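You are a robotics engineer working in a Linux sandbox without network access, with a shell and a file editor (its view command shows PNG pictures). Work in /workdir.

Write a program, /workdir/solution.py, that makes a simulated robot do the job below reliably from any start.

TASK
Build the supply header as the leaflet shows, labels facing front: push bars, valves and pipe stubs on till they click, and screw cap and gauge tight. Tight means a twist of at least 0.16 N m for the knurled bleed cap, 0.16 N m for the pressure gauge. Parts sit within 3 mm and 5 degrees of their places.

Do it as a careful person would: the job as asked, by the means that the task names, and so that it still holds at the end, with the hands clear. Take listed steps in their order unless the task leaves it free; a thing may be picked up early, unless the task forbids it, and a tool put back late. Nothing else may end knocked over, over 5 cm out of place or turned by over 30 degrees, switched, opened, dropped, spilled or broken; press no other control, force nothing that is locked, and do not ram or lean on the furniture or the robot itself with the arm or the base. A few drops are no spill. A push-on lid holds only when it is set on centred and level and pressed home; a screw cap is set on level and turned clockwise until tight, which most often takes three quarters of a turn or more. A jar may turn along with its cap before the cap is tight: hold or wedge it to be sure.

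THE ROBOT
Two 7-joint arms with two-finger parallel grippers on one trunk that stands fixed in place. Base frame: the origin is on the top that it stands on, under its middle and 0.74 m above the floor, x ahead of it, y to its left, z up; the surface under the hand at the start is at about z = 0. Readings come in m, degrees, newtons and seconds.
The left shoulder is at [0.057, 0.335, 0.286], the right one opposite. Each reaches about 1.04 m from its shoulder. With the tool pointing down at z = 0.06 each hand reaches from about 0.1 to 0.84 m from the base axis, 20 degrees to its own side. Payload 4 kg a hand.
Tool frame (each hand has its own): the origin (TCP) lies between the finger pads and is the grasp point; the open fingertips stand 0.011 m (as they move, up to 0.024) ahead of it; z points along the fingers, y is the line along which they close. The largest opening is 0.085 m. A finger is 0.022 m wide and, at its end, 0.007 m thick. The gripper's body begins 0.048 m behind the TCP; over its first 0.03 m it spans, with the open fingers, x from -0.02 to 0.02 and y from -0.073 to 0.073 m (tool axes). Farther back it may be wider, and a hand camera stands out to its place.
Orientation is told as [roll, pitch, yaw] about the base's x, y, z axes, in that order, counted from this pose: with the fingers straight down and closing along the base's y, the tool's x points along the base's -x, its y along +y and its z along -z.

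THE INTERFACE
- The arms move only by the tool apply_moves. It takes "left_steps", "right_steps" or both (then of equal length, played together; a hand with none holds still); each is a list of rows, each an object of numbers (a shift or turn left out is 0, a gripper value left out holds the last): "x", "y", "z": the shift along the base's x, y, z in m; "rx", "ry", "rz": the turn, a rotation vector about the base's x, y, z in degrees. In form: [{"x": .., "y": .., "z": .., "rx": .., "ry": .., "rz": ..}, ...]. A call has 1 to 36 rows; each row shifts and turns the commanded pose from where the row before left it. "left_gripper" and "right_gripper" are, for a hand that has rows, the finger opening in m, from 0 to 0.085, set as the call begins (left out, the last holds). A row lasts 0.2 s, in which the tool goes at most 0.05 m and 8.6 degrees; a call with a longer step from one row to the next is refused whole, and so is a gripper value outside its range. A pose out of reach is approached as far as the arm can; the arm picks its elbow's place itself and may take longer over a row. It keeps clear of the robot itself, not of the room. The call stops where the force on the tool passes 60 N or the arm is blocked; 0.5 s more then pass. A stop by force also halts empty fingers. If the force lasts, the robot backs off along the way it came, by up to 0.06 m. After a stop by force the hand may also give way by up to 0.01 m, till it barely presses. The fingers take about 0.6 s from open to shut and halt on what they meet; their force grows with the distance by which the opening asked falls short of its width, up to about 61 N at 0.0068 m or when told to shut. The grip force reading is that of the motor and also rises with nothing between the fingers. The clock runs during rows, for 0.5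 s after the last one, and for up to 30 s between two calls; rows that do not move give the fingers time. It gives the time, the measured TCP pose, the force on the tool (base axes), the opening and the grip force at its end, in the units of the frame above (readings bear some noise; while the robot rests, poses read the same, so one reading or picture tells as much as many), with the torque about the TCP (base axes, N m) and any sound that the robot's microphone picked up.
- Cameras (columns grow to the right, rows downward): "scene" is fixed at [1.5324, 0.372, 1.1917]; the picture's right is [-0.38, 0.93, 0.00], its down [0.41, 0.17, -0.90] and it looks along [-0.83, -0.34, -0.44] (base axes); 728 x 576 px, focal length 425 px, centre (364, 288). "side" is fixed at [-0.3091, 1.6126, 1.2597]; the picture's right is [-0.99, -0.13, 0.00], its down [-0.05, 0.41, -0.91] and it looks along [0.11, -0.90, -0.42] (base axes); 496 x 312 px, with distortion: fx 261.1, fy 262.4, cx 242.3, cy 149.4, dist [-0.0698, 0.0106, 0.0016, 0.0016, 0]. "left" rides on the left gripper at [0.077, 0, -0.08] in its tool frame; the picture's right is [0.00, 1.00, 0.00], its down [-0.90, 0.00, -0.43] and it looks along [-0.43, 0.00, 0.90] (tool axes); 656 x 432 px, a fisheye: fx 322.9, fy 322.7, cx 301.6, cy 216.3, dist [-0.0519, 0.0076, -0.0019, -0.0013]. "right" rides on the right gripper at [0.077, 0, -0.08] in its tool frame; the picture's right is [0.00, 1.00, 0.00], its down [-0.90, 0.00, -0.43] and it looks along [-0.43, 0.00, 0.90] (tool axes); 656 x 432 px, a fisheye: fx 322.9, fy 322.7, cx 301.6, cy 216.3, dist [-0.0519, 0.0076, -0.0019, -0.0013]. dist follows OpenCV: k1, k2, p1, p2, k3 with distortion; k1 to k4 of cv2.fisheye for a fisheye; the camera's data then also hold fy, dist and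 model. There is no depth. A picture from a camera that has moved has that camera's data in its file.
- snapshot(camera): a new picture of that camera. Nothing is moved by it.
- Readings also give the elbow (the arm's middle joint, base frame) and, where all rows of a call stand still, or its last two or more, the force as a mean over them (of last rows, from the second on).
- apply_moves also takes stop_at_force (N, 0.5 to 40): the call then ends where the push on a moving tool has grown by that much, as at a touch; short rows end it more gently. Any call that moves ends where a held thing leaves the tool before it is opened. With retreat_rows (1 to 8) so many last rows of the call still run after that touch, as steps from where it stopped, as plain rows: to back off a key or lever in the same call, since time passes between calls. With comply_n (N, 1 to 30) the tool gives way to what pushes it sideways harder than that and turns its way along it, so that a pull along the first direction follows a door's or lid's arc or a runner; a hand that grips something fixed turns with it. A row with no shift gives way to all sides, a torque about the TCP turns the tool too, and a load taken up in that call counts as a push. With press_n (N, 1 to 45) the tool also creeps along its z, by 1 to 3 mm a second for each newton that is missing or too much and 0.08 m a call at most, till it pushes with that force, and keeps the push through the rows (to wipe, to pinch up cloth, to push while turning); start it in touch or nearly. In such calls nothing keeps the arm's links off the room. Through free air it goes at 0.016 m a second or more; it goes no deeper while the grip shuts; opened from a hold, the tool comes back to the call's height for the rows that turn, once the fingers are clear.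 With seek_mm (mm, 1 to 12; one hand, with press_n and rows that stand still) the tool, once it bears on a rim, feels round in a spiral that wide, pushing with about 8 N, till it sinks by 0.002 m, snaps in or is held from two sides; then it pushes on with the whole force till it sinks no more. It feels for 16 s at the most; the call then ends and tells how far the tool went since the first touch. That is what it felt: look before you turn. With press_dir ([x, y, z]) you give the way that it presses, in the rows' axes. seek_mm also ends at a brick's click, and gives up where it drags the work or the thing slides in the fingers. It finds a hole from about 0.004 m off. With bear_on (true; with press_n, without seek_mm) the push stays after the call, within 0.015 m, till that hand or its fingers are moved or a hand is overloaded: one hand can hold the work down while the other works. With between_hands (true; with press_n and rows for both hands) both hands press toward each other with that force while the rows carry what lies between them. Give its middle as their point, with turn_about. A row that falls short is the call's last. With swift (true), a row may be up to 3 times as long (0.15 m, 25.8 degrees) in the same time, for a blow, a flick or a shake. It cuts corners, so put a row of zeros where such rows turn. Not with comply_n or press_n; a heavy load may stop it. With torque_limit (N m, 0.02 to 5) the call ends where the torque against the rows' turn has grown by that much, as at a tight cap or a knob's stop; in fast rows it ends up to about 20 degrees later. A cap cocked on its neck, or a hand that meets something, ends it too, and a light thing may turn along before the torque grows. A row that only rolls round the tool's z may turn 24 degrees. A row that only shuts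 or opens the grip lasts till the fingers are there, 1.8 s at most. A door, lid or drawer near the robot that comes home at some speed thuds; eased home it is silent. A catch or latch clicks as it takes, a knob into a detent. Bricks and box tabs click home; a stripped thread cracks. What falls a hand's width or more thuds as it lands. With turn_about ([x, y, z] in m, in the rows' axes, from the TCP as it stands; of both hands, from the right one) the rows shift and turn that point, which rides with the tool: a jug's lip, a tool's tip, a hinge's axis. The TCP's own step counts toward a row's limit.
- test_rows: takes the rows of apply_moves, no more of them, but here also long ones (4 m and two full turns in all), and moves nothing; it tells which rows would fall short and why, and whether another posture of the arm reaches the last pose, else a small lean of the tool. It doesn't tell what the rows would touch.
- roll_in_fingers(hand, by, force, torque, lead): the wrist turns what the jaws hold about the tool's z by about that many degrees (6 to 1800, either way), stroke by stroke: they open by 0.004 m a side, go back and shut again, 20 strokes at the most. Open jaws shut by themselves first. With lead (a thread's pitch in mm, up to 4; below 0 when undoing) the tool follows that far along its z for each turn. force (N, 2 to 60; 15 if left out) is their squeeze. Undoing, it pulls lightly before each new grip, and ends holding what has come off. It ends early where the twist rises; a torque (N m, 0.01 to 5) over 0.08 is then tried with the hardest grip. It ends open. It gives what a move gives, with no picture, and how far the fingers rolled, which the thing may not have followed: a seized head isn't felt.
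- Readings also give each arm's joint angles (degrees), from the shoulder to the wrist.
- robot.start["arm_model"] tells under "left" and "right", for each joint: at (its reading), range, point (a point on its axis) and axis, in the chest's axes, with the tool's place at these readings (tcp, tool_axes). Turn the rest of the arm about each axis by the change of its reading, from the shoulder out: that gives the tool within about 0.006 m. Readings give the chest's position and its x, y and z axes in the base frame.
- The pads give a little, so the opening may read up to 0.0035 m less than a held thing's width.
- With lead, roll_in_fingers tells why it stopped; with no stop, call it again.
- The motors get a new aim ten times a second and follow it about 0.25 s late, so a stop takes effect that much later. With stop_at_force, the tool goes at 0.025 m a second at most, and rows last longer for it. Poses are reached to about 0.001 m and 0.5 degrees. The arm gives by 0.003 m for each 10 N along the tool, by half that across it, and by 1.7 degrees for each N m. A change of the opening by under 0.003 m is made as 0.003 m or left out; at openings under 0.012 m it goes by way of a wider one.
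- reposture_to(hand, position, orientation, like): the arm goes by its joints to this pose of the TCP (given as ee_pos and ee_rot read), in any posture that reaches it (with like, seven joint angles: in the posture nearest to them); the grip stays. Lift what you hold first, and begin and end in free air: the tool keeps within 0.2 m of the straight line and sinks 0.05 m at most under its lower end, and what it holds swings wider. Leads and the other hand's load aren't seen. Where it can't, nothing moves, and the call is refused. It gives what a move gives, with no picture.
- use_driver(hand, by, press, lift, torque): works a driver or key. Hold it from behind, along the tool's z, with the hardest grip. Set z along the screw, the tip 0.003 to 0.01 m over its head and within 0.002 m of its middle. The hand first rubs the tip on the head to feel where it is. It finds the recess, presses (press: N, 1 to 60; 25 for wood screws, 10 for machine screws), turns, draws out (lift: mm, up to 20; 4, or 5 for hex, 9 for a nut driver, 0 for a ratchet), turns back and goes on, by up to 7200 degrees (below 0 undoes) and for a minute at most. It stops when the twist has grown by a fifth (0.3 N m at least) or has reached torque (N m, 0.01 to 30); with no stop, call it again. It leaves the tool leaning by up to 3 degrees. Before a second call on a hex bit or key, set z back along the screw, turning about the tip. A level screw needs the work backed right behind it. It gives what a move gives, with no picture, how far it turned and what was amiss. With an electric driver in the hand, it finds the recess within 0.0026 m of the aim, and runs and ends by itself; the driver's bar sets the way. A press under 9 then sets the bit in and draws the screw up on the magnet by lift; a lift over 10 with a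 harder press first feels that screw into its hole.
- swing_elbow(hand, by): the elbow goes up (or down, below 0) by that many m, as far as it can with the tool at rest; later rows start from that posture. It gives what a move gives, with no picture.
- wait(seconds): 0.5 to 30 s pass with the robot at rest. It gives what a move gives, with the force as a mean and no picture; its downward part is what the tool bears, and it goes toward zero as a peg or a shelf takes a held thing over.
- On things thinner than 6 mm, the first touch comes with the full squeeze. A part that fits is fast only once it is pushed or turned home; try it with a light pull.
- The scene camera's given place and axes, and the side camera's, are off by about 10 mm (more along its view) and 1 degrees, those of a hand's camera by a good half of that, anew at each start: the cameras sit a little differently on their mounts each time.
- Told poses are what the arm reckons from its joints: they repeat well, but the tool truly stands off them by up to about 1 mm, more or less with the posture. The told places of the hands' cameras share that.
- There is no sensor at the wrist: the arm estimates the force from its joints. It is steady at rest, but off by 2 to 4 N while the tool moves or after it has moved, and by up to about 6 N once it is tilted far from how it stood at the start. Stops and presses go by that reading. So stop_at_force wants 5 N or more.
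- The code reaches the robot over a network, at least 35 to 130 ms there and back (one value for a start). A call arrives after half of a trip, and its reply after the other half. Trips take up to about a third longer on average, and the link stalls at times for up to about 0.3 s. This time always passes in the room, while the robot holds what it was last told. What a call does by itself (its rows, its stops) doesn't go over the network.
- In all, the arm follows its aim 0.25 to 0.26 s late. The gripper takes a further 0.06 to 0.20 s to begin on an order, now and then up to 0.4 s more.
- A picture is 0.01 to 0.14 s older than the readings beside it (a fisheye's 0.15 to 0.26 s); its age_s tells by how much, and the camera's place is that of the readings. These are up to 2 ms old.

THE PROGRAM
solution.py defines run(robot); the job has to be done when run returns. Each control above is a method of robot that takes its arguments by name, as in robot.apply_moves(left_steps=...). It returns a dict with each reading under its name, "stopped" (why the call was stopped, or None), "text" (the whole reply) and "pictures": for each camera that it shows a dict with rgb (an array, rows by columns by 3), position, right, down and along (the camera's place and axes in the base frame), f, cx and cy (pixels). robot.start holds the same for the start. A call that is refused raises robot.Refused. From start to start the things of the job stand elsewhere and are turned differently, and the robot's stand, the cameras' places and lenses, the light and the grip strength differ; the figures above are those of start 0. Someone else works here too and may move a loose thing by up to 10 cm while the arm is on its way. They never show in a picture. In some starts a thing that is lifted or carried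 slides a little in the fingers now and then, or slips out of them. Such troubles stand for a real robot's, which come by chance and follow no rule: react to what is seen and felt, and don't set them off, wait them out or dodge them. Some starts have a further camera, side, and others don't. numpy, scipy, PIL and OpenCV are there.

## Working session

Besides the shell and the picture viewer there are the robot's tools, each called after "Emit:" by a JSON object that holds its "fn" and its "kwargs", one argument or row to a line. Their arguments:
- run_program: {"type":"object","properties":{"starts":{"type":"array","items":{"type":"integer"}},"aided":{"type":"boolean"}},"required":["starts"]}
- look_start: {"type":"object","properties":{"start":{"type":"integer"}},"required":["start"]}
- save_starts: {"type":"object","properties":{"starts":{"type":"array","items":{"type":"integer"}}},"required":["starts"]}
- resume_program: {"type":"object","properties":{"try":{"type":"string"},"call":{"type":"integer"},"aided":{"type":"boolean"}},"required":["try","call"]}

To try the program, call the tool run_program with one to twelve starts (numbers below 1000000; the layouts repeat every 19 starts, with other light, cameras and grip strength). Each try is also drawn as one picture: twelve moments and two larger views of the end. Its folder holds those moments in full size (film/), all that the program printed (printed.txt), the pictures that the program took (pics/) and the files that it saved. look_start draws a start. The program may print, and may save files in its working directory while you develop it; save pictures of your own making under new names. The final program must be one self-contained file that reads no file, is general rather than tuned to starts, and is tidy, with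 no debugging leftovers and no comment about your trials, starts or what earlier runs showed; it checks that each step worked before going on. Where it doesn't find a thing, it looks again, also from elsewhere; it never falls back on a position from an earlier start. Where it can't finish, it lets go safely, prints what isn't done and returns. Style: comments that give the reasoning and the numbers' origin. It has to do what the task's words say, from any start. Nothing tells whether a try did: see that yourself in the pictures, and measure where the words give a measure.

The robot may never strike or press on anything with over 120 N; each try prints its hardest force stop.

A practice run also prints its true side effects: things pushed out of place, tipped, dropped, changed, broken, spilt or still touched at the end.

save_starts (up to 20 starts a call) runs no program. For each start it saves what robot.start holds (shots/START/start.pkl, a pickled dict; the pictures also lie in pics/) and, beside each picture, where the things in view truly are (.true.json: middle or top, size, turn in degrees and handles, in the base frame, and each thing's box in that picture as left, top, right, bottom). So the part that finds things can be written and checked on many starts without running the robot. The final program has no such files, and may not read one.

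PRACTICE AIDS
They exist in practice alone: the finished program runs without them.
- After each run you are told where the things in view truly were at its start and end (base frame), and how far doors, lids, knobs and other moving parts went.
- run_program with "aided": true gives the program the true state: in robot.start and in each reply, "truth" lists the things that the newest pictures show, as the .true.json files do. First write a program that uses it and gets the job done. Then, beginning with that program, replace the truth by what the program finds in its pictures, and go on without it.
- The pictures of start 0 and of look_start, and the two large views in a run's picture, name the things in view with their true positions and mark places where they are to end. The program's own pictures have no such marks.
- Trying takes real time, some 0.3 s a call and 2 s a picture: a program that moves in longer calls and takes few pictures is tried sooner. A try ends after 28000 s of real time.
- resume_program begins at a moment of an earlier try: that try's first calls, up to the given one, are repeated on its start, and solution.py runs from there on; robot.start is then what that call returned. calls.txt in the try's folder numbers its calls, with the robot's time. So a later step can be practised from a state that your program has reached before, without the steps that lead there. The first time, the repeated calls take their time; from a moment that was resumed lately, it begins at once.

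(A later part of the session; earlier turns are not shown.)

```bash
cd /workdir; cat src/p1_motion.py
```

```text
import copy
import functools
import itertools

import cv2
import numpy as np
from scipy import ndimage
from scipy.optimize import linear_sum_assignment
from scipy.spatial import ConvexHull
from scipy.spatial.transform import Rotation

MM = 0.001
UP = np.array([0.0, 0.0, 1.0])


class Trouble(Exception):
    """A step went wrong in a way that calls for a new look and another attempt."""


# ----------------------------------------------------------------------------------------------
# Poses (4 x 4 matrices; metres and degrees)
# ----------------------------------------------------------------------------------------------

def shift(*xyz):
    pose = np.eye(4)
    pose[:3, 3] = np.ravel(xyz)
    return pose


def spin(vector):
    """The turn by a rotation vector in radians."""
    pose = np.eye(4)
    pose[:3, :3] = cv2.Rodrigues(np.asarray(vector, float))[0]
    return pose


def turn(axis, degrees):
    return spin(np.eye(3)["xyz".index(axis)] * np.radians(degrees))


def inverse(pose):
    back = np.eye(4)
    back[:3, :3] = pose[:3, :3].T
    back[:3, 3] = -pose[:3, 3] @ pose[:3, :3]
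    return back


def carry(pose, points):
    return points @ pose[:3, :3].T + pose[:3, 3]


def raised(pose, height):
    return shift(0, 0, height) @ pose


def moved_to(pose, position):
    return shift(position - pose[:3, 3]) @ pose


def between(start, end):
    """Shift and rotation vector (radians), in base axes, that lead from one pose to another."""
    rotation = Rotation.from_matrix(end[:3, :3] @ start[:3, :3].T)
    return np.r_[end[:3, 3] - start[:3, 3], rotation.as_rotvec()]


def stepped(pose, step):
    return moved_to(spin(step[3:]) @ pose, pose[:3, 3] + step[:3])


def wrapped(degrees):
    return (degrees + 180) % 360 - 180


def heading(vector):
    return np.degrees(np.arctan2(vector[1], vector[0]))


def angle(a, b):
    return np.degrees(np.arccos(np.clip(a @ b / np.sqrt((a @ a) * (b @ b)), -1, 1)))


def close(a, b, millimetres, degrees):
    step = between(a, b)
    return np.linalg.norm(step[:3]) < millimetres * MM and np.linalg.norm(step[3:]) < np.radians(degrees)


HAND_DOWN = np.diag([-1.0, 1.0, -1.0, 1.0])     # the tool's axes at roll = pitch = yaw = 0


def tool_pose(position, yaw=0.0, pitch=0.0):
    return shift(position) @ turn("z", yaw) @ turn("y", pitch) @ HAND_DOWN


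def yaw_and_lean(tool):
    """Splits a tool's attitude into a yaw and the lean (rotation vector) that comes before it."""
    x, y, z, w = Rotation.from_matrix((tool @ HAND_DOWN)[:3, :3]).as_quat()
    yaw = wrapped(np.degrees(2 * np.arctan2(z, w)))
    return yaw, between(HAND_DOWN, turn("z", -yaw) @ tool)[3:]


# ----------------------------------------------------------------------------------------------
# The arms
# ----------------------------------------------------------------------------------------------

SWIVEL = 65     # up to this angle the elbow stays above the shoulder, and so above the leaflet


def as_row(step):
    values = np.r_[step[:3], np.degrees(step[3:])]
    return dict(zip(("x", "y", "z", "rx", "ry", "rz"), map(float, values)))


class Arm:
    """One arm: its readings, its kinematics and its moves."""

    def __init__(self, robot, name):
        self.robot, self.name = robot, name
        model = robot.start["arm_model"][name]
        chest = shift(robot.start["chest position"])
        chest[:3, :3] = np.transpose(robot.start["chest axes"])
        self.at = np.radians(model["at"])
        self.low, self.high = np.radians(model["range"]).T
        self.points = carry(chest, np.array(model["point"]))
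        self.axes = np.array(model["axis"]) @ chest[:3, :3].T
        self.axes /= np.linalg.norm(self.axes, axis=1, keepdims=True)
        self.shoulder = self.points[1]
        self.clicked = False            # since this was last reset
        self.read(robot.start)
        self.home = self.pose
        self.wrist = np.linalg.norm(self.points[5] - self.pose[:3, 3])    # behind the TCP
        self.mount = np.zeros(6)        # how its camera sits off the told place
        self.parked = False
        self.barred = []                # poses to which it has found no way

    def read(self, reply):
        self.pose = shift(reply[self.name + "_ee_pos"])
        attitude = Rotation.from_euler("xyz", reply[self.name + "_ee_rot"], degrees=True)
        self.pose[:3, :3] = attitude.as_matrix() @ HAND_DOWN[:3, :3]
        self.joints = np.radians(reply[self.name + "_joint angles"])
        self.opening = reply[self.name + "_grip_width"]
        self.clicked |= any(line.startswith("heard") and "snap" in line for line in reply.get("text", "").split("\n"))
        P(setattr(self, 'force', np.array(reply.get(self.name + "_mean force", reply[self.name + "_wrist_force"]))))
        return reply

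    # ---- kinematics

    def chain(self, joints):
        """Tool pose, Jacobian and joint points at these joint angles."""
        link, points, axes = np.eye(4), np.zeros((7, 3)), np.zeros((7, 3))
        for i, change in enumerate(joints - self.at):
            points[i], axes[i] = carry(link, self.points[i]), link[:3, :3] @ self.axes[i]
            step = spin(self.axes[i] * change)
            step[:3, 3] = self.points[i] - step[:3, :3] @ self.points[i]
            link = link @ step
        tool = link @ self.home
        return tool, np.c_[np.cross(axes, tool[:3, 3] - points), axes].T, points

    def solve(self, goal, joints, reserve=0):
        """The joint angles for a pose by the least joint motion, as the robot's rows go; or None."""
        margin = np.radians(reserve) * (np.arange(7) != 3)
        low, high = self.low + margin, self.high - margin
        joints = np.clip(joints, low, high)
        for _ in range(40):
            tool, jacobian, _ = self.chain(joints)
            error = between(tool, goal)
            if np.abs(error).max() < 5e-4:
                return joints
            free = np.ones(7, bool)
            for _ in range(3):
                active = jacobian * free
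                step = active.T @ np.linalg.solve(active @ active.T + 1e-4 * np.eye(6), error)
                stuck = ((joints <= low) & (step < 0)) | ((joints >= high) & (step > 0))
                if not stuck.any():
                    break
                free &= ~stuck
            joints = np.clip(joints + step / max(1, np.abs(step).max() / 0.3), low, high)
        return None

    def room(self, joints):
        """Degrees from each joint to its nearer end, but for the elbow, which goes by the reach alone."""
        return np.degrees(np.delete(np.minimum(joints - self.low, self.high - joints), 3))

    def follow(self, poses, joints, reserve):
        """How handy a run through these poses is from this posture (more is better), or None if it fails.

        No joint may come within the reserve of its end, where the arm would make do by swinging its
        elbow in a way that is hard to foresee. The swivel is the elbow's angle from its highest place.
        """
        swivel, least = 0, 30
        needed = np.minimum(self.room(joints) - 0.5, reserve)
        for pose in poses:
            joints = self.solve(pose, joints)
            if joints is None or (self.room(joints) < needed).any():
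                return None
            elbow, wrist = self.chain(joints)[2][[3, 5]] - self.shoulder
            swivel = max(swivel, angle(np.cross(wrist, elbow), np.cross(wrist, UP)))
            least = min(least, self.room(joints).min())
        return least / 60 + np.cos(np.radians(swivel)) if swivel < SWIVEL else None

    def wrist_at(self, tool):
        return tool[:3, 3] - self.wrist * tool[:3, 2]

    def stretch(self, tool):
        """Distance from shoulder to wrist, which the elbow's range confines."""
        return np.linalg.norm(self.wrist_at(tool) - self.shoulder)

    def reaches(self, tool):
        # The elbow's ends (145 and 2 degrees) give 0.243 and 0.735 m; the rest is a reserve for
        # corrections and for the lead of the command while pressing.
        return 0.253 < self.stretch(tool) < 0.715 and not any(close(tool, pose, 60, 35) for pose in self.barred)

    def azimuth(self, position):
        return heading(position - self.shoulder)

    def postures(self, poses, reserve):
        """Distinct postures at the first pose from which all the others follow, the handiest first."""
        tried, found, facing = [], [], np.sign(self.axes[0, 2]) * self.azimuth(self.wrist_at(poses[0]))
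        for twist, roll in itertools.product((0, -50, 50), (-120, 0, 120)):
            joints = self.solve(poses[0], np.radians([facing + twist, 25, twist, 95, 0, 60, roll]), reserve)
            if joints is not None and all(np.abs(joints - other).max() > np.radians(15) for other in tried):
                tried.append(joints)
                found.append((self.follow(poses, joints, reserve), joints))
        return [joints for _, joints in sorted((entry for entry in found if entry[0]), key=lambda entry: -entry[0])]

    # ---- moves

    def rows(self, rows, grip=None, **options):
        if grip is not None:
            options[self.name + "_gripper"] = float(np.clip(grip, 0, 0.085))
        self.parked = False
        return self.read(self.robot.apply_moves(**{self.name + "_steps": rows}, **options))

    def rows_through(self, poses, stride):
        """Rows from the measured pose on; a row may be 0.05 m and 8.6 degrees long."""
        rows = []
        for start, end in zip([self.pose] + poses, poses):
            step = between(start, end)
            count = max(np.linalg.norm(step[:3]) / stride, np.degrees(np.linalg.norm(step[3:])) / 8.4)
            count = max(1, int(np.ceil(count)))
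            rows += [as_row(step / count)] * count
        return rows

    def move(self, poses, stride=0.045, grip=None, exact=True):
        """Goes through the poses in straight lines; anything that ends the move early is trouble."""
        rows = self.rows_through(list(poses), stride)
        for first in range(0, len(rows), 36):
            reply = self.rows(rows[first:first + 36], grip)
            if reply["stopped"] or (exact and "out of reach" in reply["text"]):
                raise Trouble(f"{self.name} arm: {reply['stopped'] or 'a pose was out of reach'}")

    def touch(self, goal, force):
        """Goes slowly toward the goal till it is there or meets that much force."""
        return self.rows(self.rows_through([goal], 0.005), stop_at_force=force)

    def press(self, force, rows=8, **options):
        return self.rows([{}] * rows, press_n=force, press_dir=[0, 0, -1], **options)

    def rise(self, height):
        """Straight up and slowly, as when fingers or a part have to come clear of something."""
        self.move([raised(self.pose, height)], stride=0.015)

    def grip(self, opening):
        """A single row that stands still lasts till the fingers are there."""
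        return self.rows([{}], grip=opening)

    def can(self, poses):
        """Asks the robot itself, which also knows where the arm would meet its own body."""
        poses = poses[::-1][::len(poses) // 36 + 1][::-1]
        rows = [as_row(between(a, b)) for a, b in zip([self.pose] + poses, poses)]
        try:
            return "fall short" not in self.robot.test_rows(**{self.name + "_steps": rows})["text"]
        except self.robot.Refused:
            return False

    def arc(self, start, end, long_way):
        """Poses that swing round the arm's own foot instead of cutting across it."""
        (yaw0, lean0), (yaw1, lean1) = yaw_and_lean(start), yaw_and_lean(end)
        yaw = wrapped(yaw1 - yaw0)
        yaw -= 360 * np.sign(yaw) * long_way
        polar0, polar1 = ([np.linalg.norm((p[:3, 3] - self.shoulder)[:2]), self.azimuth(p[:3, 3]), p[2, 3]]
                          for p in (start, end))
        change = np.subtract(polar1, polar0)
        length = np.linalg.norm([change[0], np.radians(change[1]) * max(polar0[0], polar1[0]), change[2]])
        turned = abs(yaw) + np.degrees(np.linalg.norm(lean1 - lean0))
        poses = []
        for part in np.linspace(0, 1, int(max(length / 0.085, turned / 16)) + 2)[1:]:
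            radius, azimuth, z = polar0 + part * change
            position = self.shoulder * [1, 1, 0] + carry(turn("z", azimuth), np.array([radius, 0, z]))
            poses.append(shift(position) @ turn("z", yaw0 + part * yaw)
                         @ spin(lean0 + part * (lean1 - lean0)) @ HAND_DOWN)
        return poses

    def aloft(self, tool, height):
        """The pose above this one at that height at least, drawn in where that is too far."""
        high = raised(tool, max(0, height - tool[2, 3]))
        inward = (self.shoulder - high[:3, 3]) * [1, 1, 0]
        while self.stretch(high) > 0.725:
            high = shift(0.01 * inward) @ high
        return high

    def overhead(self, tool):
        """Upright under the wrist, and so high that a change of posture, which may sink by 0.05 m, clears the leaflet."""
        return self.aloft(tool_pose(self.wrist_at(tool) * [1, 1, 0], yaw_and_lean(tool)[0]), 0.38)

    def travel(self, goal, height, then=(), grip=None):
        """Up to a safe height, across and down to the goal, in a posture that suits what follows."""
        start, landing = self.aloft(self.pose, height), [self.aloft(goal, height), goal]
        for long_way in (False, True):
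            path = [start] + self.arc(start, landing[0], long_way) + [goal]
            if self.follow(path + list(then), self.joints, 3) and self.can(path + list(then)):
                return self.move(path, grip=grip)
        # With a joint at its end the rise may fall a little short, which the change of posture makes good.
        self.move([start, self.overhead(self.pose)], grip=grip, exact=False)
        over = self.overhead(goal)
        for joints in self.postures([over] + landing + list(then), 3)[:3]:
            try:
                reply = self.read(self.robot.reposture_to(hand=self.name, position=over[:3, 3].tolist(),
                                                          orientation=[0, 0, float(yaw_and_lean(over)[0])],
                                                          like=np.degrees(joints).tolist()))
            except self.robot.Refused:
                continue
            if reply["stopped"]:
                raise Trouble(f"{self.name} arm: {reply['stopped']}")
            if self.can(landing + list(then)):
                return self.move(landing)
        self.barred.append(goal)
        raise Trouble(f"{self.name} arm: no way to {goal[:3, 3].round(3)}")

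    def park(self):
        """Stretched out to its own side, so that even its upper arm leans away from the work."""
        if not self.parked:
            azimuth, reach, z = (80, 0.59, 0.35) if self.name == "left" else (-25, 0.36, 0.4)
            spot = self.shoulder * [1, 1, 0] + carry(turn("z", azimuth), np.array([reach, 0, z]))
            self.travel(tool_pose(spot, azimuth - 120), 0.3)
            self.parked = True
```

```bash
cd /workdir; cat src/p2_shapes.py src/p3_vision.py
```

```text
# ----------------------------------------------------------------------------------------------
# Shapes (given in mm, as measured in calibrated close-up pictures)
# ----------------------------------------------------------------------------------------------

GREY, WOOD, BRASS, COPPER, RED, BLUE, BLACK, WHITE = range(8)


class Solid:
    """A convex piece of one colour: the planes of its faces, and points along its edges."""

    def __init__(self, corners, colour):
        self.corners, self.colour = np.array(corners, float) * MM, colour
        self.middle = self.corners.mean(axis=0)
        self.radius = np.linalg.norm(self.corners - self.middle, axis=1).max()
        hull = ConvexHull(self.corners)
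        self.planes = np.unique(hull.equations.round(7), axis=0)
        points, along, faces = [], [], []
        for face, corner in itertools.product(range(len(hull.simplices)), range(3)):
            other = hull.neighbors[face, corner]
            normals = hull.equations[[face, other], :3]
            if other > face and normals[0] @ normals[1] < 0.9999:
                start, end = self.corners[np.delete(hull.simplices[face], corner)]
                length = np.linalg.norm(end - start)
                count = int(np.ceil(length / max(2 * MM, length / 40)))
                points += [start + (end - start) * (i + 0.5) / count for i in range(count)]
                along += [(end - start) / length] * count
                faces += [normals] * count
        self.points, self.along, self.faces = np.array(points), np.array(along), np.array(faces)

    def moved(self, pose):
        other, rotation = copy.copy(self), pose[:3, :3].T
        other.corners, other.middle, other.points = (carry(pose, p) for p in (self.corners, self.middle, self.points))
        other.along, other.faces, other.planes = self.along @ rotation, self.faces @ rotation, self.planes @ inverse(pose)
        return other

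    def depth(self, origin, rays):
        """How far these unit rays go till they meet it."""
        depth = np.full(len(rays), np.inf)
        near = passing(origin, rays, self.middle, self.radius)
        if near.any():
            slope = rays[near] @ self.planes[:, :3].T + 1e-12
            reach = -(self.planes[:, :3] @ origin + self.planes[:, 3]) / slope
            enter = np.where(slope < 0, reach, 0).max(axis=1)
            leave = np.where(slope > 0, reach, np.inf).min(axis=1)
            depth[near] = np.where((enter < leave) & (enter > 0.02), enter, np.inf)    # not the camera's own case
        return depth


def passing(origin, rays, middle, radius):
    offset = middle - origin
    return offset @ offset - np.maximum(rays @ offset, 0) ** 2 < radius ** 2


def block(xs, ys, zs, colour):
    return Solid(list(itertools.product(xs, ys, zs)), colour)


def lathe(profile, colour, y=0.0):
    """A round piece about an upright axis, from pairs of height and diameter."""
    around = np.radians(np.arange(0, 360, 12))
    return Solid([(d / 2 * np.cos(a), y + d / 2 * np.sin(a), z) for z, d in profile for a in around], colour)


class Shape:
    """Solids in a thing's own frame: z up as it stands in the header, the origin under its foot."""

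    def __init__(self, solids):
        self.solids = solids
        self.corners = np.vstack([solid.corners for solid in solids])
        self.middle = (self.corners.min(axis=0) + self.corners.max(axis=0)) / 2
        self.radius = np.linalg.norm(self.corners - self.middle, axis=1).max()

    def skin(self):
        """Points all over it, closer together on its smaller pieces."""
        skin = []
        for solid in self.solids:
            halves = (solid.corners[:, None] + solid.corners).reshape(-1, 3) / 2
            points = np.vstack([solid.corners, solid.points, halves])
            cells = np.round(points / min(solid.radius / 5, 0.02))
            skin.append(points[np.unique(cells, axis=0, return_index=True)[1]])
        return np.vstack(skin)


class Thing:
    """A shape at a pose in the base frame."""

    def __init__(self, shape, pose):
        self.shape, self.pose = shape, pose

    @property
    def middle(self):
        return carry(self.pose, self.shape.middle)

    @property
    def corners(self):
        return carry(self.pose, self.shape.corners)

    def overlaps(self, other):
        """Seen from above, they share over a third of the smaller one's outline."""
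        outlines = [cv2.convexHull(np.float32(thing.corners[:, :2] / MM)) for thing in (self, other)]
        return cv2.intersectConvexConvex(*outlines)[0] > min(map(cv2.contourArea, outlines)) / 3


class Group(Thing):
    """Things that are fixed to each other, as one thing whose frame starts as the base's."""

    def __init__(self, things):
        super().__init__(Shape([solid.moved(thing.pose) for thing in things for solid in thing.shape.solids]), np.eye(4))


def cast(things, origin, rays):
    """The depth of what each ray meets first, and its colour; the table lies behind everything."""
    depth, colour = np.full(len(rays), np.inf), np.full(len(rays), GREY)
    for thing in things:
        near = np.flatnonzero(passing(origin, rays, thing.middle, thing.shape.radius))
        if len(near):
            start, local = carry(inverse(thing.pose), origin), rays[near] @ thing.pose[:3, :3]
            for solid in thing.shape.solids:
                met = solid.depth(start, local)
                first = met < depth[near]
                depth[near[first]], colour[near[first]] = met[first], solid.colour
    return depth, colour


# Every frame is chosen so that in the finished header its axes are the board's: labels and handles
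# face -x, which is the front, and the nipples are at the -y end.
ROWS = {RED: 42, BLUE: -42}         # x of the hot and the cold clips on the board
SPIGOTS, NIPPLE = (85, 28, -29), -83    # y on a bar
BOARD_TOP, CLIP_FLOOR = 18, 24


def board_shape():
    solids = [block((-80, 80), (-145, 145), (0, BOARD_TOP), WOOD)]
    for (colour, x), end in itertools.product(ROWS.items(), (1, -1)):
        solids.append(block((x - 18.4, x + 18.4), (90, 119) if end > 0 else (-124, -95), (18, CLIP_FLOOR), colour))
        tab = ((13.3, 24), (18.4, 24), (18.4, 44), (16.3, 44), (13.3, 40))
        solids += [Solid([(x + side * out, end * y, z) for out, z in tab for y in (99, 115)], colour)
                   for side in (1, -1)]
        wall = ((118.5, 24), (124, 24), (124, 35.6), (121, 35.6), (118.5, 32))
        solids.append(Solid([(x + out, end * y, z) for y, z in wall for out in (-12, 12)], colour))
    return Shape(solids)


def bar_shape(colour):
    section = ((13, 0), (13, 21.5), (8.8, 26))
    solids = [Solid([(side * x, y, z) for x, z in section for side in (1, -1) for y in (-118, 118)], BRASS),
              block((-13.2, -12.5), (-90, 90), (6, 18.7), colour),
              lathe([(26, 18), (32, 18)], BRASS, NIPPLE), lathe([(32, 9.8), (41.7, 9.8)], BRASS, NIPPLE)]
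    solids += [block((-7.5, 7.5), (y - 13, y + 13), (25.5, 26.2), colour) for y in (56.5, -0.5)]
    for y in SPIGOTS:
        solids += [lathe([(26, 20.7), (30.4, 20.7)], BRASS, y), lathe([(30.4, 15.2), (50, 15.2)], COPPER, y),
                   lathe([(49.5, 12.5), (50.1, 12.5)], BLACK, y)]
    return Shape(solids)


def valve_shape(colour):
    return Shape([lathe([(0, 25), (1, 27), (20, 27), (21.5, 23)], BRASS), lathe([(21.5, 23), (32.5, 23)], BRASS),
                  lathe([(32.5, 23), (34, 27), (49.5, 27), (51, 24)], BRASS), lathe([(51, 23), (54, 23)], colour),
                  block((-17, -10), (-3, 3), (24, 30), BRASS), block((-22, -17), (-4.8, 4.8), (11.7, 42.3), colour)])


def stub_shape(colour):
    return Shape([lathe([(0, 15), (62.3, 15)], colour), lathe([(62.3, 16.8), (69, 16.8), (70.8, 14)], BLACK)])


def cap_shape():
    return Shape([lathe([(0, 28), (16.5, 28), (17.6, 26)], BRASS)])


def gauge_shape():
    return Shape([lathe([(0, 27), (18, 27)], BRASS), lathe([(18, 41.8), (34, 41.8), (34.8, 40.2)], BLACK),
                  lathe([(34.3, 38.6), (34.9, 38.6)], WHITE)])


def fingertip(opening):
    """How far the fingertips stand ahead of the TCP: they swing on links 57 mm long."""
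    return (np.sqrt(57 ** 2 - (opening / MM / 2 - 5.5) ** 2) - 32.5) * MM


@functools.cache
def hand_shape(opening):
    """Gripper, camera and wrist in the tool's frame, for an opening in whole mm."""
    inner, tip = opening / 2, fingertip(opening * MM) / MM
    finger = [(11, inner, tip), (11, inner + 7.5, tip), (11, inner + 13, tip - 7), (11, inner + 13, tip - 38),
              (11, inner, tip - 38)]
    links = [(13, inner, tip - 38), (14, inner + 31, tip - 42), (17, 63 + opening / 15, -60 - opening / 4),
             (19, 45, -88), (19, 3, -72)]
    solids = [Solid([(face * x, side * y, z) for x, y, z in piece for face in (1, -1)], BLACK)
              for piece in (finger, links) for side in (1, -1)]
    palm = Solid([(x, side * y, z) for x in (-16, 16) for side in (1, -1) for y, z in ((20, -47), (42, -80), (38, -100))],
                 BLACK)
    return Shape(solids + [palm, lathe([(-100, 78), (-310, 80)], BLACK), block((-56, -30), (-19, 19), (-119, -81), BLACK),
                           block((63, 100), (-20, 20), (-116, -80), BLACK), block((38, 85), (-30, 30), (-166, -100), BLACK)])


class Kind:
    """A sort of part: its shape, the colours that mark it, and the ways in which it can rest."""

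    def __init__(self, name, shape, marks, rests, yaws, is_round=False):
        self.name, self.shape, self.marks, self.yaws, self.round = name, shape, marks, yaws, is_round
        self.colours = sorted({solid.colour for solid in shape.solids})
        # Each rest is its pose on a level top, with the middle over the origin.
        self.rests = []
        for rest in rests:
            middle, lowest = carry(rest, shape.middle), carry(rest, shape.corners)[:, 2].min()
            self.rests.append(shift(-middle[0], -middle[1], rest[2, 3] - lowest) @ rest)


class Part(Thing):
    def __init__(self, kind, pose):
        super().__init__(kind.shape, pose)
        self.kind = kind
        self.measured = True    # not so once it has been set down


STANDING, LYING, HEADFIRST = np.eye(4), turn("x", 90), turn("x", 180)
BOARD = Kind("board", board_shape(), (RED, BLUE), [STANDING], range(0, 360, 6))
RACK = Kind("rack", Shape([block((-47, 47), (-72, 72), (0, 24), WOOD)]), (), [STANDING], range(0, 180, 6))
BASES = (BOARD, RACK)
CAP = Kind("bleed cap", cap_shape(), (), [STANDING, LYING], range(0, 180, 20), is_round=True)
GAUGE = Kind("gauge", gauge_shape(), (WHITE,), [STANDING, LYING, HEADFIRST], range(0, 360, 20), is_round=True)
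BAR, VALVE, STUB = {}, {}, {}
for hue, word in ((RED, "red"), (BLUE, "blue")):
    BAR[hue] = Kind(word + " bar", bar_shape(hue), (COPPER, hue), [STANDING, turn("y", 90), turn("y", -90)],
                    range(0, 360, 4))
    # A lying valve mostly rolls till its handle touches the top, 22 degrees below level; it can also
    # lie on the handle, or stop on the way.
    VALVE[hue] = Kind(word + " valve", valve_shape(hue), (hue,),
                      [STANDING, *(LYING @ turn("z", roll) for roll in (22, 158, 90, -34, -90, -146)), HEADFIRST],
                      range(0, 360, 12))
    # The rack's holes are 19 mm deep.
    STUB[hue] = Kind(word + " stub", stub_shape(hue), (hue,), [STANDING, shift(0, 0, -19 * MM), LYING],
                     range(0, 360, 10), is_round=True)


# ----------------------------------------------------------------------------------------------
# Pictures, and fitting shapes to their edges
# ----------------------------------------------------------------------------------------------

COLOURS = [
    (GREY, 2.34, (0.0, 0.0, 0.06), (0.02, 0.02, 0.11)),
    (GREY, 0.66, (0.01, -0.02, -0.44), (0.02, 0.02, 0.16)),
    (WOOD, 0.59, (0.11, -0.2, 0.32), (0.04, 0.02, 0.1)),
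    (WOOD, 0.59, (0.19, -0.28, 0.03), (0.02, 0.03, 0.19)),
    (WOOD, 0.32, (0.24, -0.34, -0.31), (0.02, 0.03, 0.29)),
    (BRASS, 0.42, (0.26, -0.68, -0.47), (0.02, 0.05, 0.24)),
    (BRASS, 0.29, (0.21, -0.52, -0.6), (0.03, 0.09, 0.27)),
    (BRASS, 0.24, (0.32, -0.78, -0.68), (0.03, 0.07, 0.21)),
    (BRASS, 0.06, (0.04, -0.21, 0.4), (0.04, 0.17, 0.12)),
    (COPPER, 0.26, (0.63, -0.54, -0.83), (0.06, 0.09, 0.15)),
    (COPPER, 0.04, (0.43, -0.37, -0.11), (0.08, 0.06, 0.21)),
    (RED, 0.35, (1.09, -0.13, -1.03), (0.16, 0.05, 0.4)),
    (RED, 0.34, (0.84, -0.31, -0.83), (0.17, 0.06, 0.2)),
    (RED, 0.31, (0.82, -0.06, -0.42), (0.14, 0.03, 0.2)),
    (BLUE, 0.38, (-0.19, 0.39, -0.41), (0.05, 0.05, 0.32)),
    (BLUE, 0.33, (-0.39, 0.56, -0.84), (0.1, 0.09, 0.45)),
    (BLUE, 0.28, (0.04, 0.17, -0.75), (0.08, 0.1, 0.21)),
    (BLACK, 0.41, (0.04, -0.01, -0.42), (0.02, 0.02, 0.32)),
    (BLACK, 0.29, (0.07, -0.03, -1.14), (0.03, 0.03, 0.16)),
    (WHITE, 0.3, (0.03, -0.04, 0.41), (0.03, 0.02, 0.15)),
]


def hues(rgb, grey):
    """Log ratios red : green and blue : green, and log brightness, with the table as neutral."""
    red, green, blue = np.moveaxis(np.log(rgb / grey + 0.06), -1, 0)
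    return np.stack([red - green, blue - green, (red + green + blue) / 3], axis=-1)


class View:
    """One picture of a hand's fisheye camera."""

    def __init__(self, picture, arm):
        self.arm = arm
        self.image = cv2.GaussianBlur(picture["rgb"].astype(np.float32), (0, 0), 0.6)
        axes = np.transpose([picture["right"], picture["down"], picture["along"]])
        self.told = shift(picture["position"])
        self.told[:3, :3] = Rotation.from_matrix(axes).as_matrix()
        self.focal = np.array([picture["f"], picture.get("fy", picture["f"])])
        self.centre = np.array([picture["cx"], picture["cy"]])
        self.lens = np.r_[np.asarray(picture["dist"])[::-1], 1.0]
        self.hand = [Thing(hand_shape(round(arm.opening / MM)), arm.pose)]
        self.place()

    def place(self):
        """Takes over the latest estimate of how the camera sits on the hand."""
        self.pose = self.told @ stepped(np.eye(4), self.arm.mount)
        self.clear = ~self.covered(self.hand, 3)

    def pixels(self, points):
        local = carry(inverse(self.pose), points)
        aside = np.hypot(local[..., 0], local[..., 1]) + 1e-12
        off_axis = np.arctan2(aside, local[..., 2])
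        scale = off_axis * np.polyval(self.lens, np.minimum(off_axis, 1.2) ** 2) / aside
        return local[..., :2] * scale[..., None] * self.focal + self.centre

    def shows(self, pixels):
        """Inside the frame and inside the lens's circle, which darkens from about 1.03 focal lengths."""
        size = np.array(self.image.shape[1::-1])
        return (((pixels > 2) & (pixels < size - 3)).all(axis=-1)
                & (np.linalg.norm((pixels - self.centre) / self.focal, axis=-1) < 1.0))

    def covered(self, things, grow):
        """The pixels that these things cover, with a border of so many pixels."""
        mask = np.zeros(self.image.shape[:2], np.uint8)
        for thing in things:
            for solid in thing.shape.solids:
                points = carry(thing.pose, solid.points)
                ahead = (points - self.pose[:3, 3]) @ self.pose[:3, 2] > 0.02
                if ahead.any():
                    cv2.fillConvexPoly(mask, cv2.convexHull(np.int32(self.pixels(points[ahead]) + 0.5)), 1)
        return cv2.dilate(mask, np.ones((2 * grow + 1,) * 2, np.uint8)) > 0

    def find(self, points):
        """Row and column of the points that are neither out of the picture nor behind the hand."""
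        pixels = self.pixels(points)
        seen = self.shows(pixels)
        columns, rows = np.int32(pixels[seen] + 0.5).T
        clear = self.clear[rows, columns]
        seen[seen] = clear
        return seen, (rows[clear], columns[clear])

    def colours(self, rgb):
        """How likely these pixel values are of each colour."""
        features = hues(rgb, self.arm.grey).astype(np.float32)
        odds = np.zeros(rgb.shape[:-1] + (8,), np.float32)
        for colour, weight, mean, spread in COLOURS:
            distance = (((features - np.float32(mean)) / np.float32(spread)) ** 2).sum(axis=-1)
            odds[..., colour] += weight / np.prod(spread) * (1 + distance / 6) ** -4.5
        odds[rgb.min(axis=-1) > 235] = np.eye(8)[WHITE]     # overexposed, so the ratios mean nothing
        return odds / odds.sum(axis=-1, keepdims=True)

    def outline(self, thing, others):
        """Where the thing should show an edge between two colours.

        Gives the points, the shift in space that moves each one outward by a pixel, the colours
        inside and outside, and the solids that they belong to.
        """
        eye = self.pose[:3, 3]
        local_eye = carry(inverse(thing.pose), eye)
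        found = []
        for index, solid in enumerate(thing.shape.solids):
            sight = solid.points - local_eye
            facing = np.einsum("nfk,nk->nf", solid.faces, sight)
            rim = facing[:, 0] * facing[:, 1] < 0
            out = np.cross(sight[rim], solid.along[rim])
            out *= np.sign(np.einsum("nfk,nk->n", solid.faces[rim], out))[:, None]
            # An edge that points at the camera is too short in the picture to be found.
            clear = np.linalg.norm(out, axis=1) > 0.15 * np.linalg.norm(sight[rim], axis=1)
            found.append(np.c_[solid.points[rim], out, np.full((rim.sum(), 2), (solid.colour, index))][clear])
        found = np.vstack(found)
        points = carry(thing.pose, found[:, :3])
        seen = self.shows(self.pixels(points))
        found, points = found[seen], points[seen]
        distance = np.linalg.norm(points - eye, axis=1, keepdims=True)
        out = found[:, 3:6] @ thing.pose[:3, :3].T
        out *= distance / self.focal[0] / np.linalg.norm(out, axis=1, keepdims=True)
        rays = np.vstack([points + k * out - eye for k in (-0.3, -1.6, 0.3, 1.6)])
        rays /= np.linalg.norm(rays, axis=1, keepdims=True)
        depth, colour = (values.reshape(4, -1) for values in cast([thing] + others + self.hand, eye, rays))
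        keep = ((colour[:2] == found[:, 6]).all(axis=0) & (colour[2] == colour[3]) & (colour[2] != colour[0])
                & (depth[0] > distance[:, 0] - 4 * MM) & (depth[3] > distance[:, 0] - 8 * MM))
        return points[keep], out[keep], colour[0, keep], colour[3, keep], found[keep, 7].astype(int)

    def edges(self, thing, others, reach):
        """Looks for the outline within so many pixels: points, outward steps, offsets and strengths."""
        points, out, inner, outer, _ = self.outline(thing, others)
        if not len(points):
            return points, out, np.zeros(0), np.zeros(0)
        steps = np.arange(-2 * int(reach) - 6, 2 * int(reach) + 7) / 2
        start = self.pixels(points)
        lines = (start[:, None] + steps[:, None] * (self.pixels(points + out) - start)[:, None]).astype(np.float32)
        rgb = cv2.remap(self.image, lines[..., 0], lines[..., 1], cv2.INTER_LINEAR)
        odds, each = self.colours(rgb), np.arange(len(points))
        # The right colours 1 to 3 pixels to either side tell an edge from shadows and highlights ...
        side = ndimage.uniform_filter1d(odds[each, :, inner] - odds[each, :, outer], 5, axis=1)
        contrast = np.clip(side[:, 2:-10] - side[:, 10:-2], 0, None) / 2
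        # ... and the steepest change of the pixel values tells where exactly it lies.
        slope = np.linalg.norm(rgb[:, 2:] - rgb[:, :-2], axis=2)[:, 4:-4]
        peak = (slope[:, 1:-1] >= slope[:, :-2]) & (slope[:, 1:-1] > slope[:, 2:])
        strength = contrast * peak * slope[:, 1:-1] / (slope[:, 1:-1] + 8)
        best = np.argmax(strength / (1 + (steps[6:-6] / reach) ** 2), axis=1)
        before, at, after = (slope[each, best + k] for k in range(3))
        fine = np.clip((after - before) / (2 * (2 * at - before - after) + 1e-6), -0.5, 0.5)
        return points, out, steps[6 + best] + fine / 2, strength[each, best]


def solve_step(rows, offsets, weights, slack, drift, scale):
    """The change of the unknowns that meets the edges best, by reweighted least squares.

    An edge counts less from scale pixels off. The unknowns, which have changed by drift so far,
    are held near their first values with the standard deviations in slack.
    """
    step = np.zeros(len(slack))
    for _ in range(6):
        # Neighbouring edge points err alike, so each is taken as no better than one pixel.
        weighted = rows.T * weights / (1 + ((offsets - rows @ step) / scale) ** 2)
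        step = np.linalg.solve(weighted @ rows + np.diag(slack ** -2.0), weighted @ offsets - drift / slack ** 2)
    return step


def fit(thing, others, views, slack, reaches=(8, 4, 2), frame=None):
    """Moves a thing onto its edges in the pictures, and tells which share of them it then meets.

    The slack (three in mm, three in degrees) is how far it may be off, in the axes and about the
    origin of the frame; left out, these are the base's axes at the thing's middle.
    """
    slack = np.r_[np.multiply(slack[:3], MM), np.radians(slack[3:])] + 1e-6
    frame = shift(thing.middle) if frame is None else frame
    first, drift = thing.pose, np.zeros(6)
    for reach in reaches:
        points, out, offsets, strengths = map(np.concatenate, zip(*(view.edges(thing, others, reach) for view in views)))
        across = out / (out ** 2).sum(axis=1, keepdims=True) @ frame[:3, :3]
        rows = np.c_[across, np.cross(carry(inverse(frame), points) - drift[:3], across)]
        step = solve_step(rows, offsets, strengths, slack, drift, reach / 3)
        drift += step
        thing.pose = frame @ stepped(np.eye(4), drift) @ inverse(frame) @ first
    return np.sum((strengths > 0.12) & (np.abs(offsets - rows @ step) < 1.2)) / (len(points) + 10)


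def calibrate(things, views, reaches):
    """Fits the cameras' mounts together with the places and yaws of things that rest on the table."""
    arms = list(dict.fromkeys(view.arm for view in views))
    slack = np.r_[np.tile(np.r_[[5 * MM] * 3, [np.radians(0.6)] * 3], len(arms)),
                  np.tile([10 * MM, 10 * MM, np.radians(5)], len(things))]
    for reach in reaches:
        blocks = []
        for view, (index, thing) in itertools.product(views, enumerate(things)):
            points, out, offsets, strengths = view.edges(thing, [t for t in things if t is not thing], reach)
            across = out / (out ** 2).sum(axis=1, keepdims=True)
            rows = np.zeros((len(points), len(slack)))
            column, own = 6 * arms.index(view.arm), across @ view.told[:3, :3]
            rows[:, column:column + 6] = -np.c_[own, np.cross((points - view.pose[:3, 3]) @ view.told[:3, :3], own)]
            column = 6 * len(arms) + 3 * index
            rows[:, column:column + 3] = np.c_[across[:, :2], np.cross(points - thing.middle, across)[:, 2]]
            blocks.append((rows, offsets, strengths))
        drift = np.r_[np.ravel([arm.mount for arm in arms]), np.zeros(3 * len(things))]
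        step = solve_step(*map(np.concatenate, zip(*blocks)), slack, drift, reach / 3)
        for arm, change in zip(arms, step.reshape(-1, 3)[:2 * len(arms)].reshape(-1, 6)):
            arm.mount = arm.mount + change
        for view in views:
            view.place()
        for thing, (x, y, yaw) in zip(things, step[6 * len(arms):].reshape(-1, 3)):
            thing.pose = shift(thing.middle + [x, y, 0]) @ spin(yaw * UP) @ shift(-thing.middle) @ thing.pose
```

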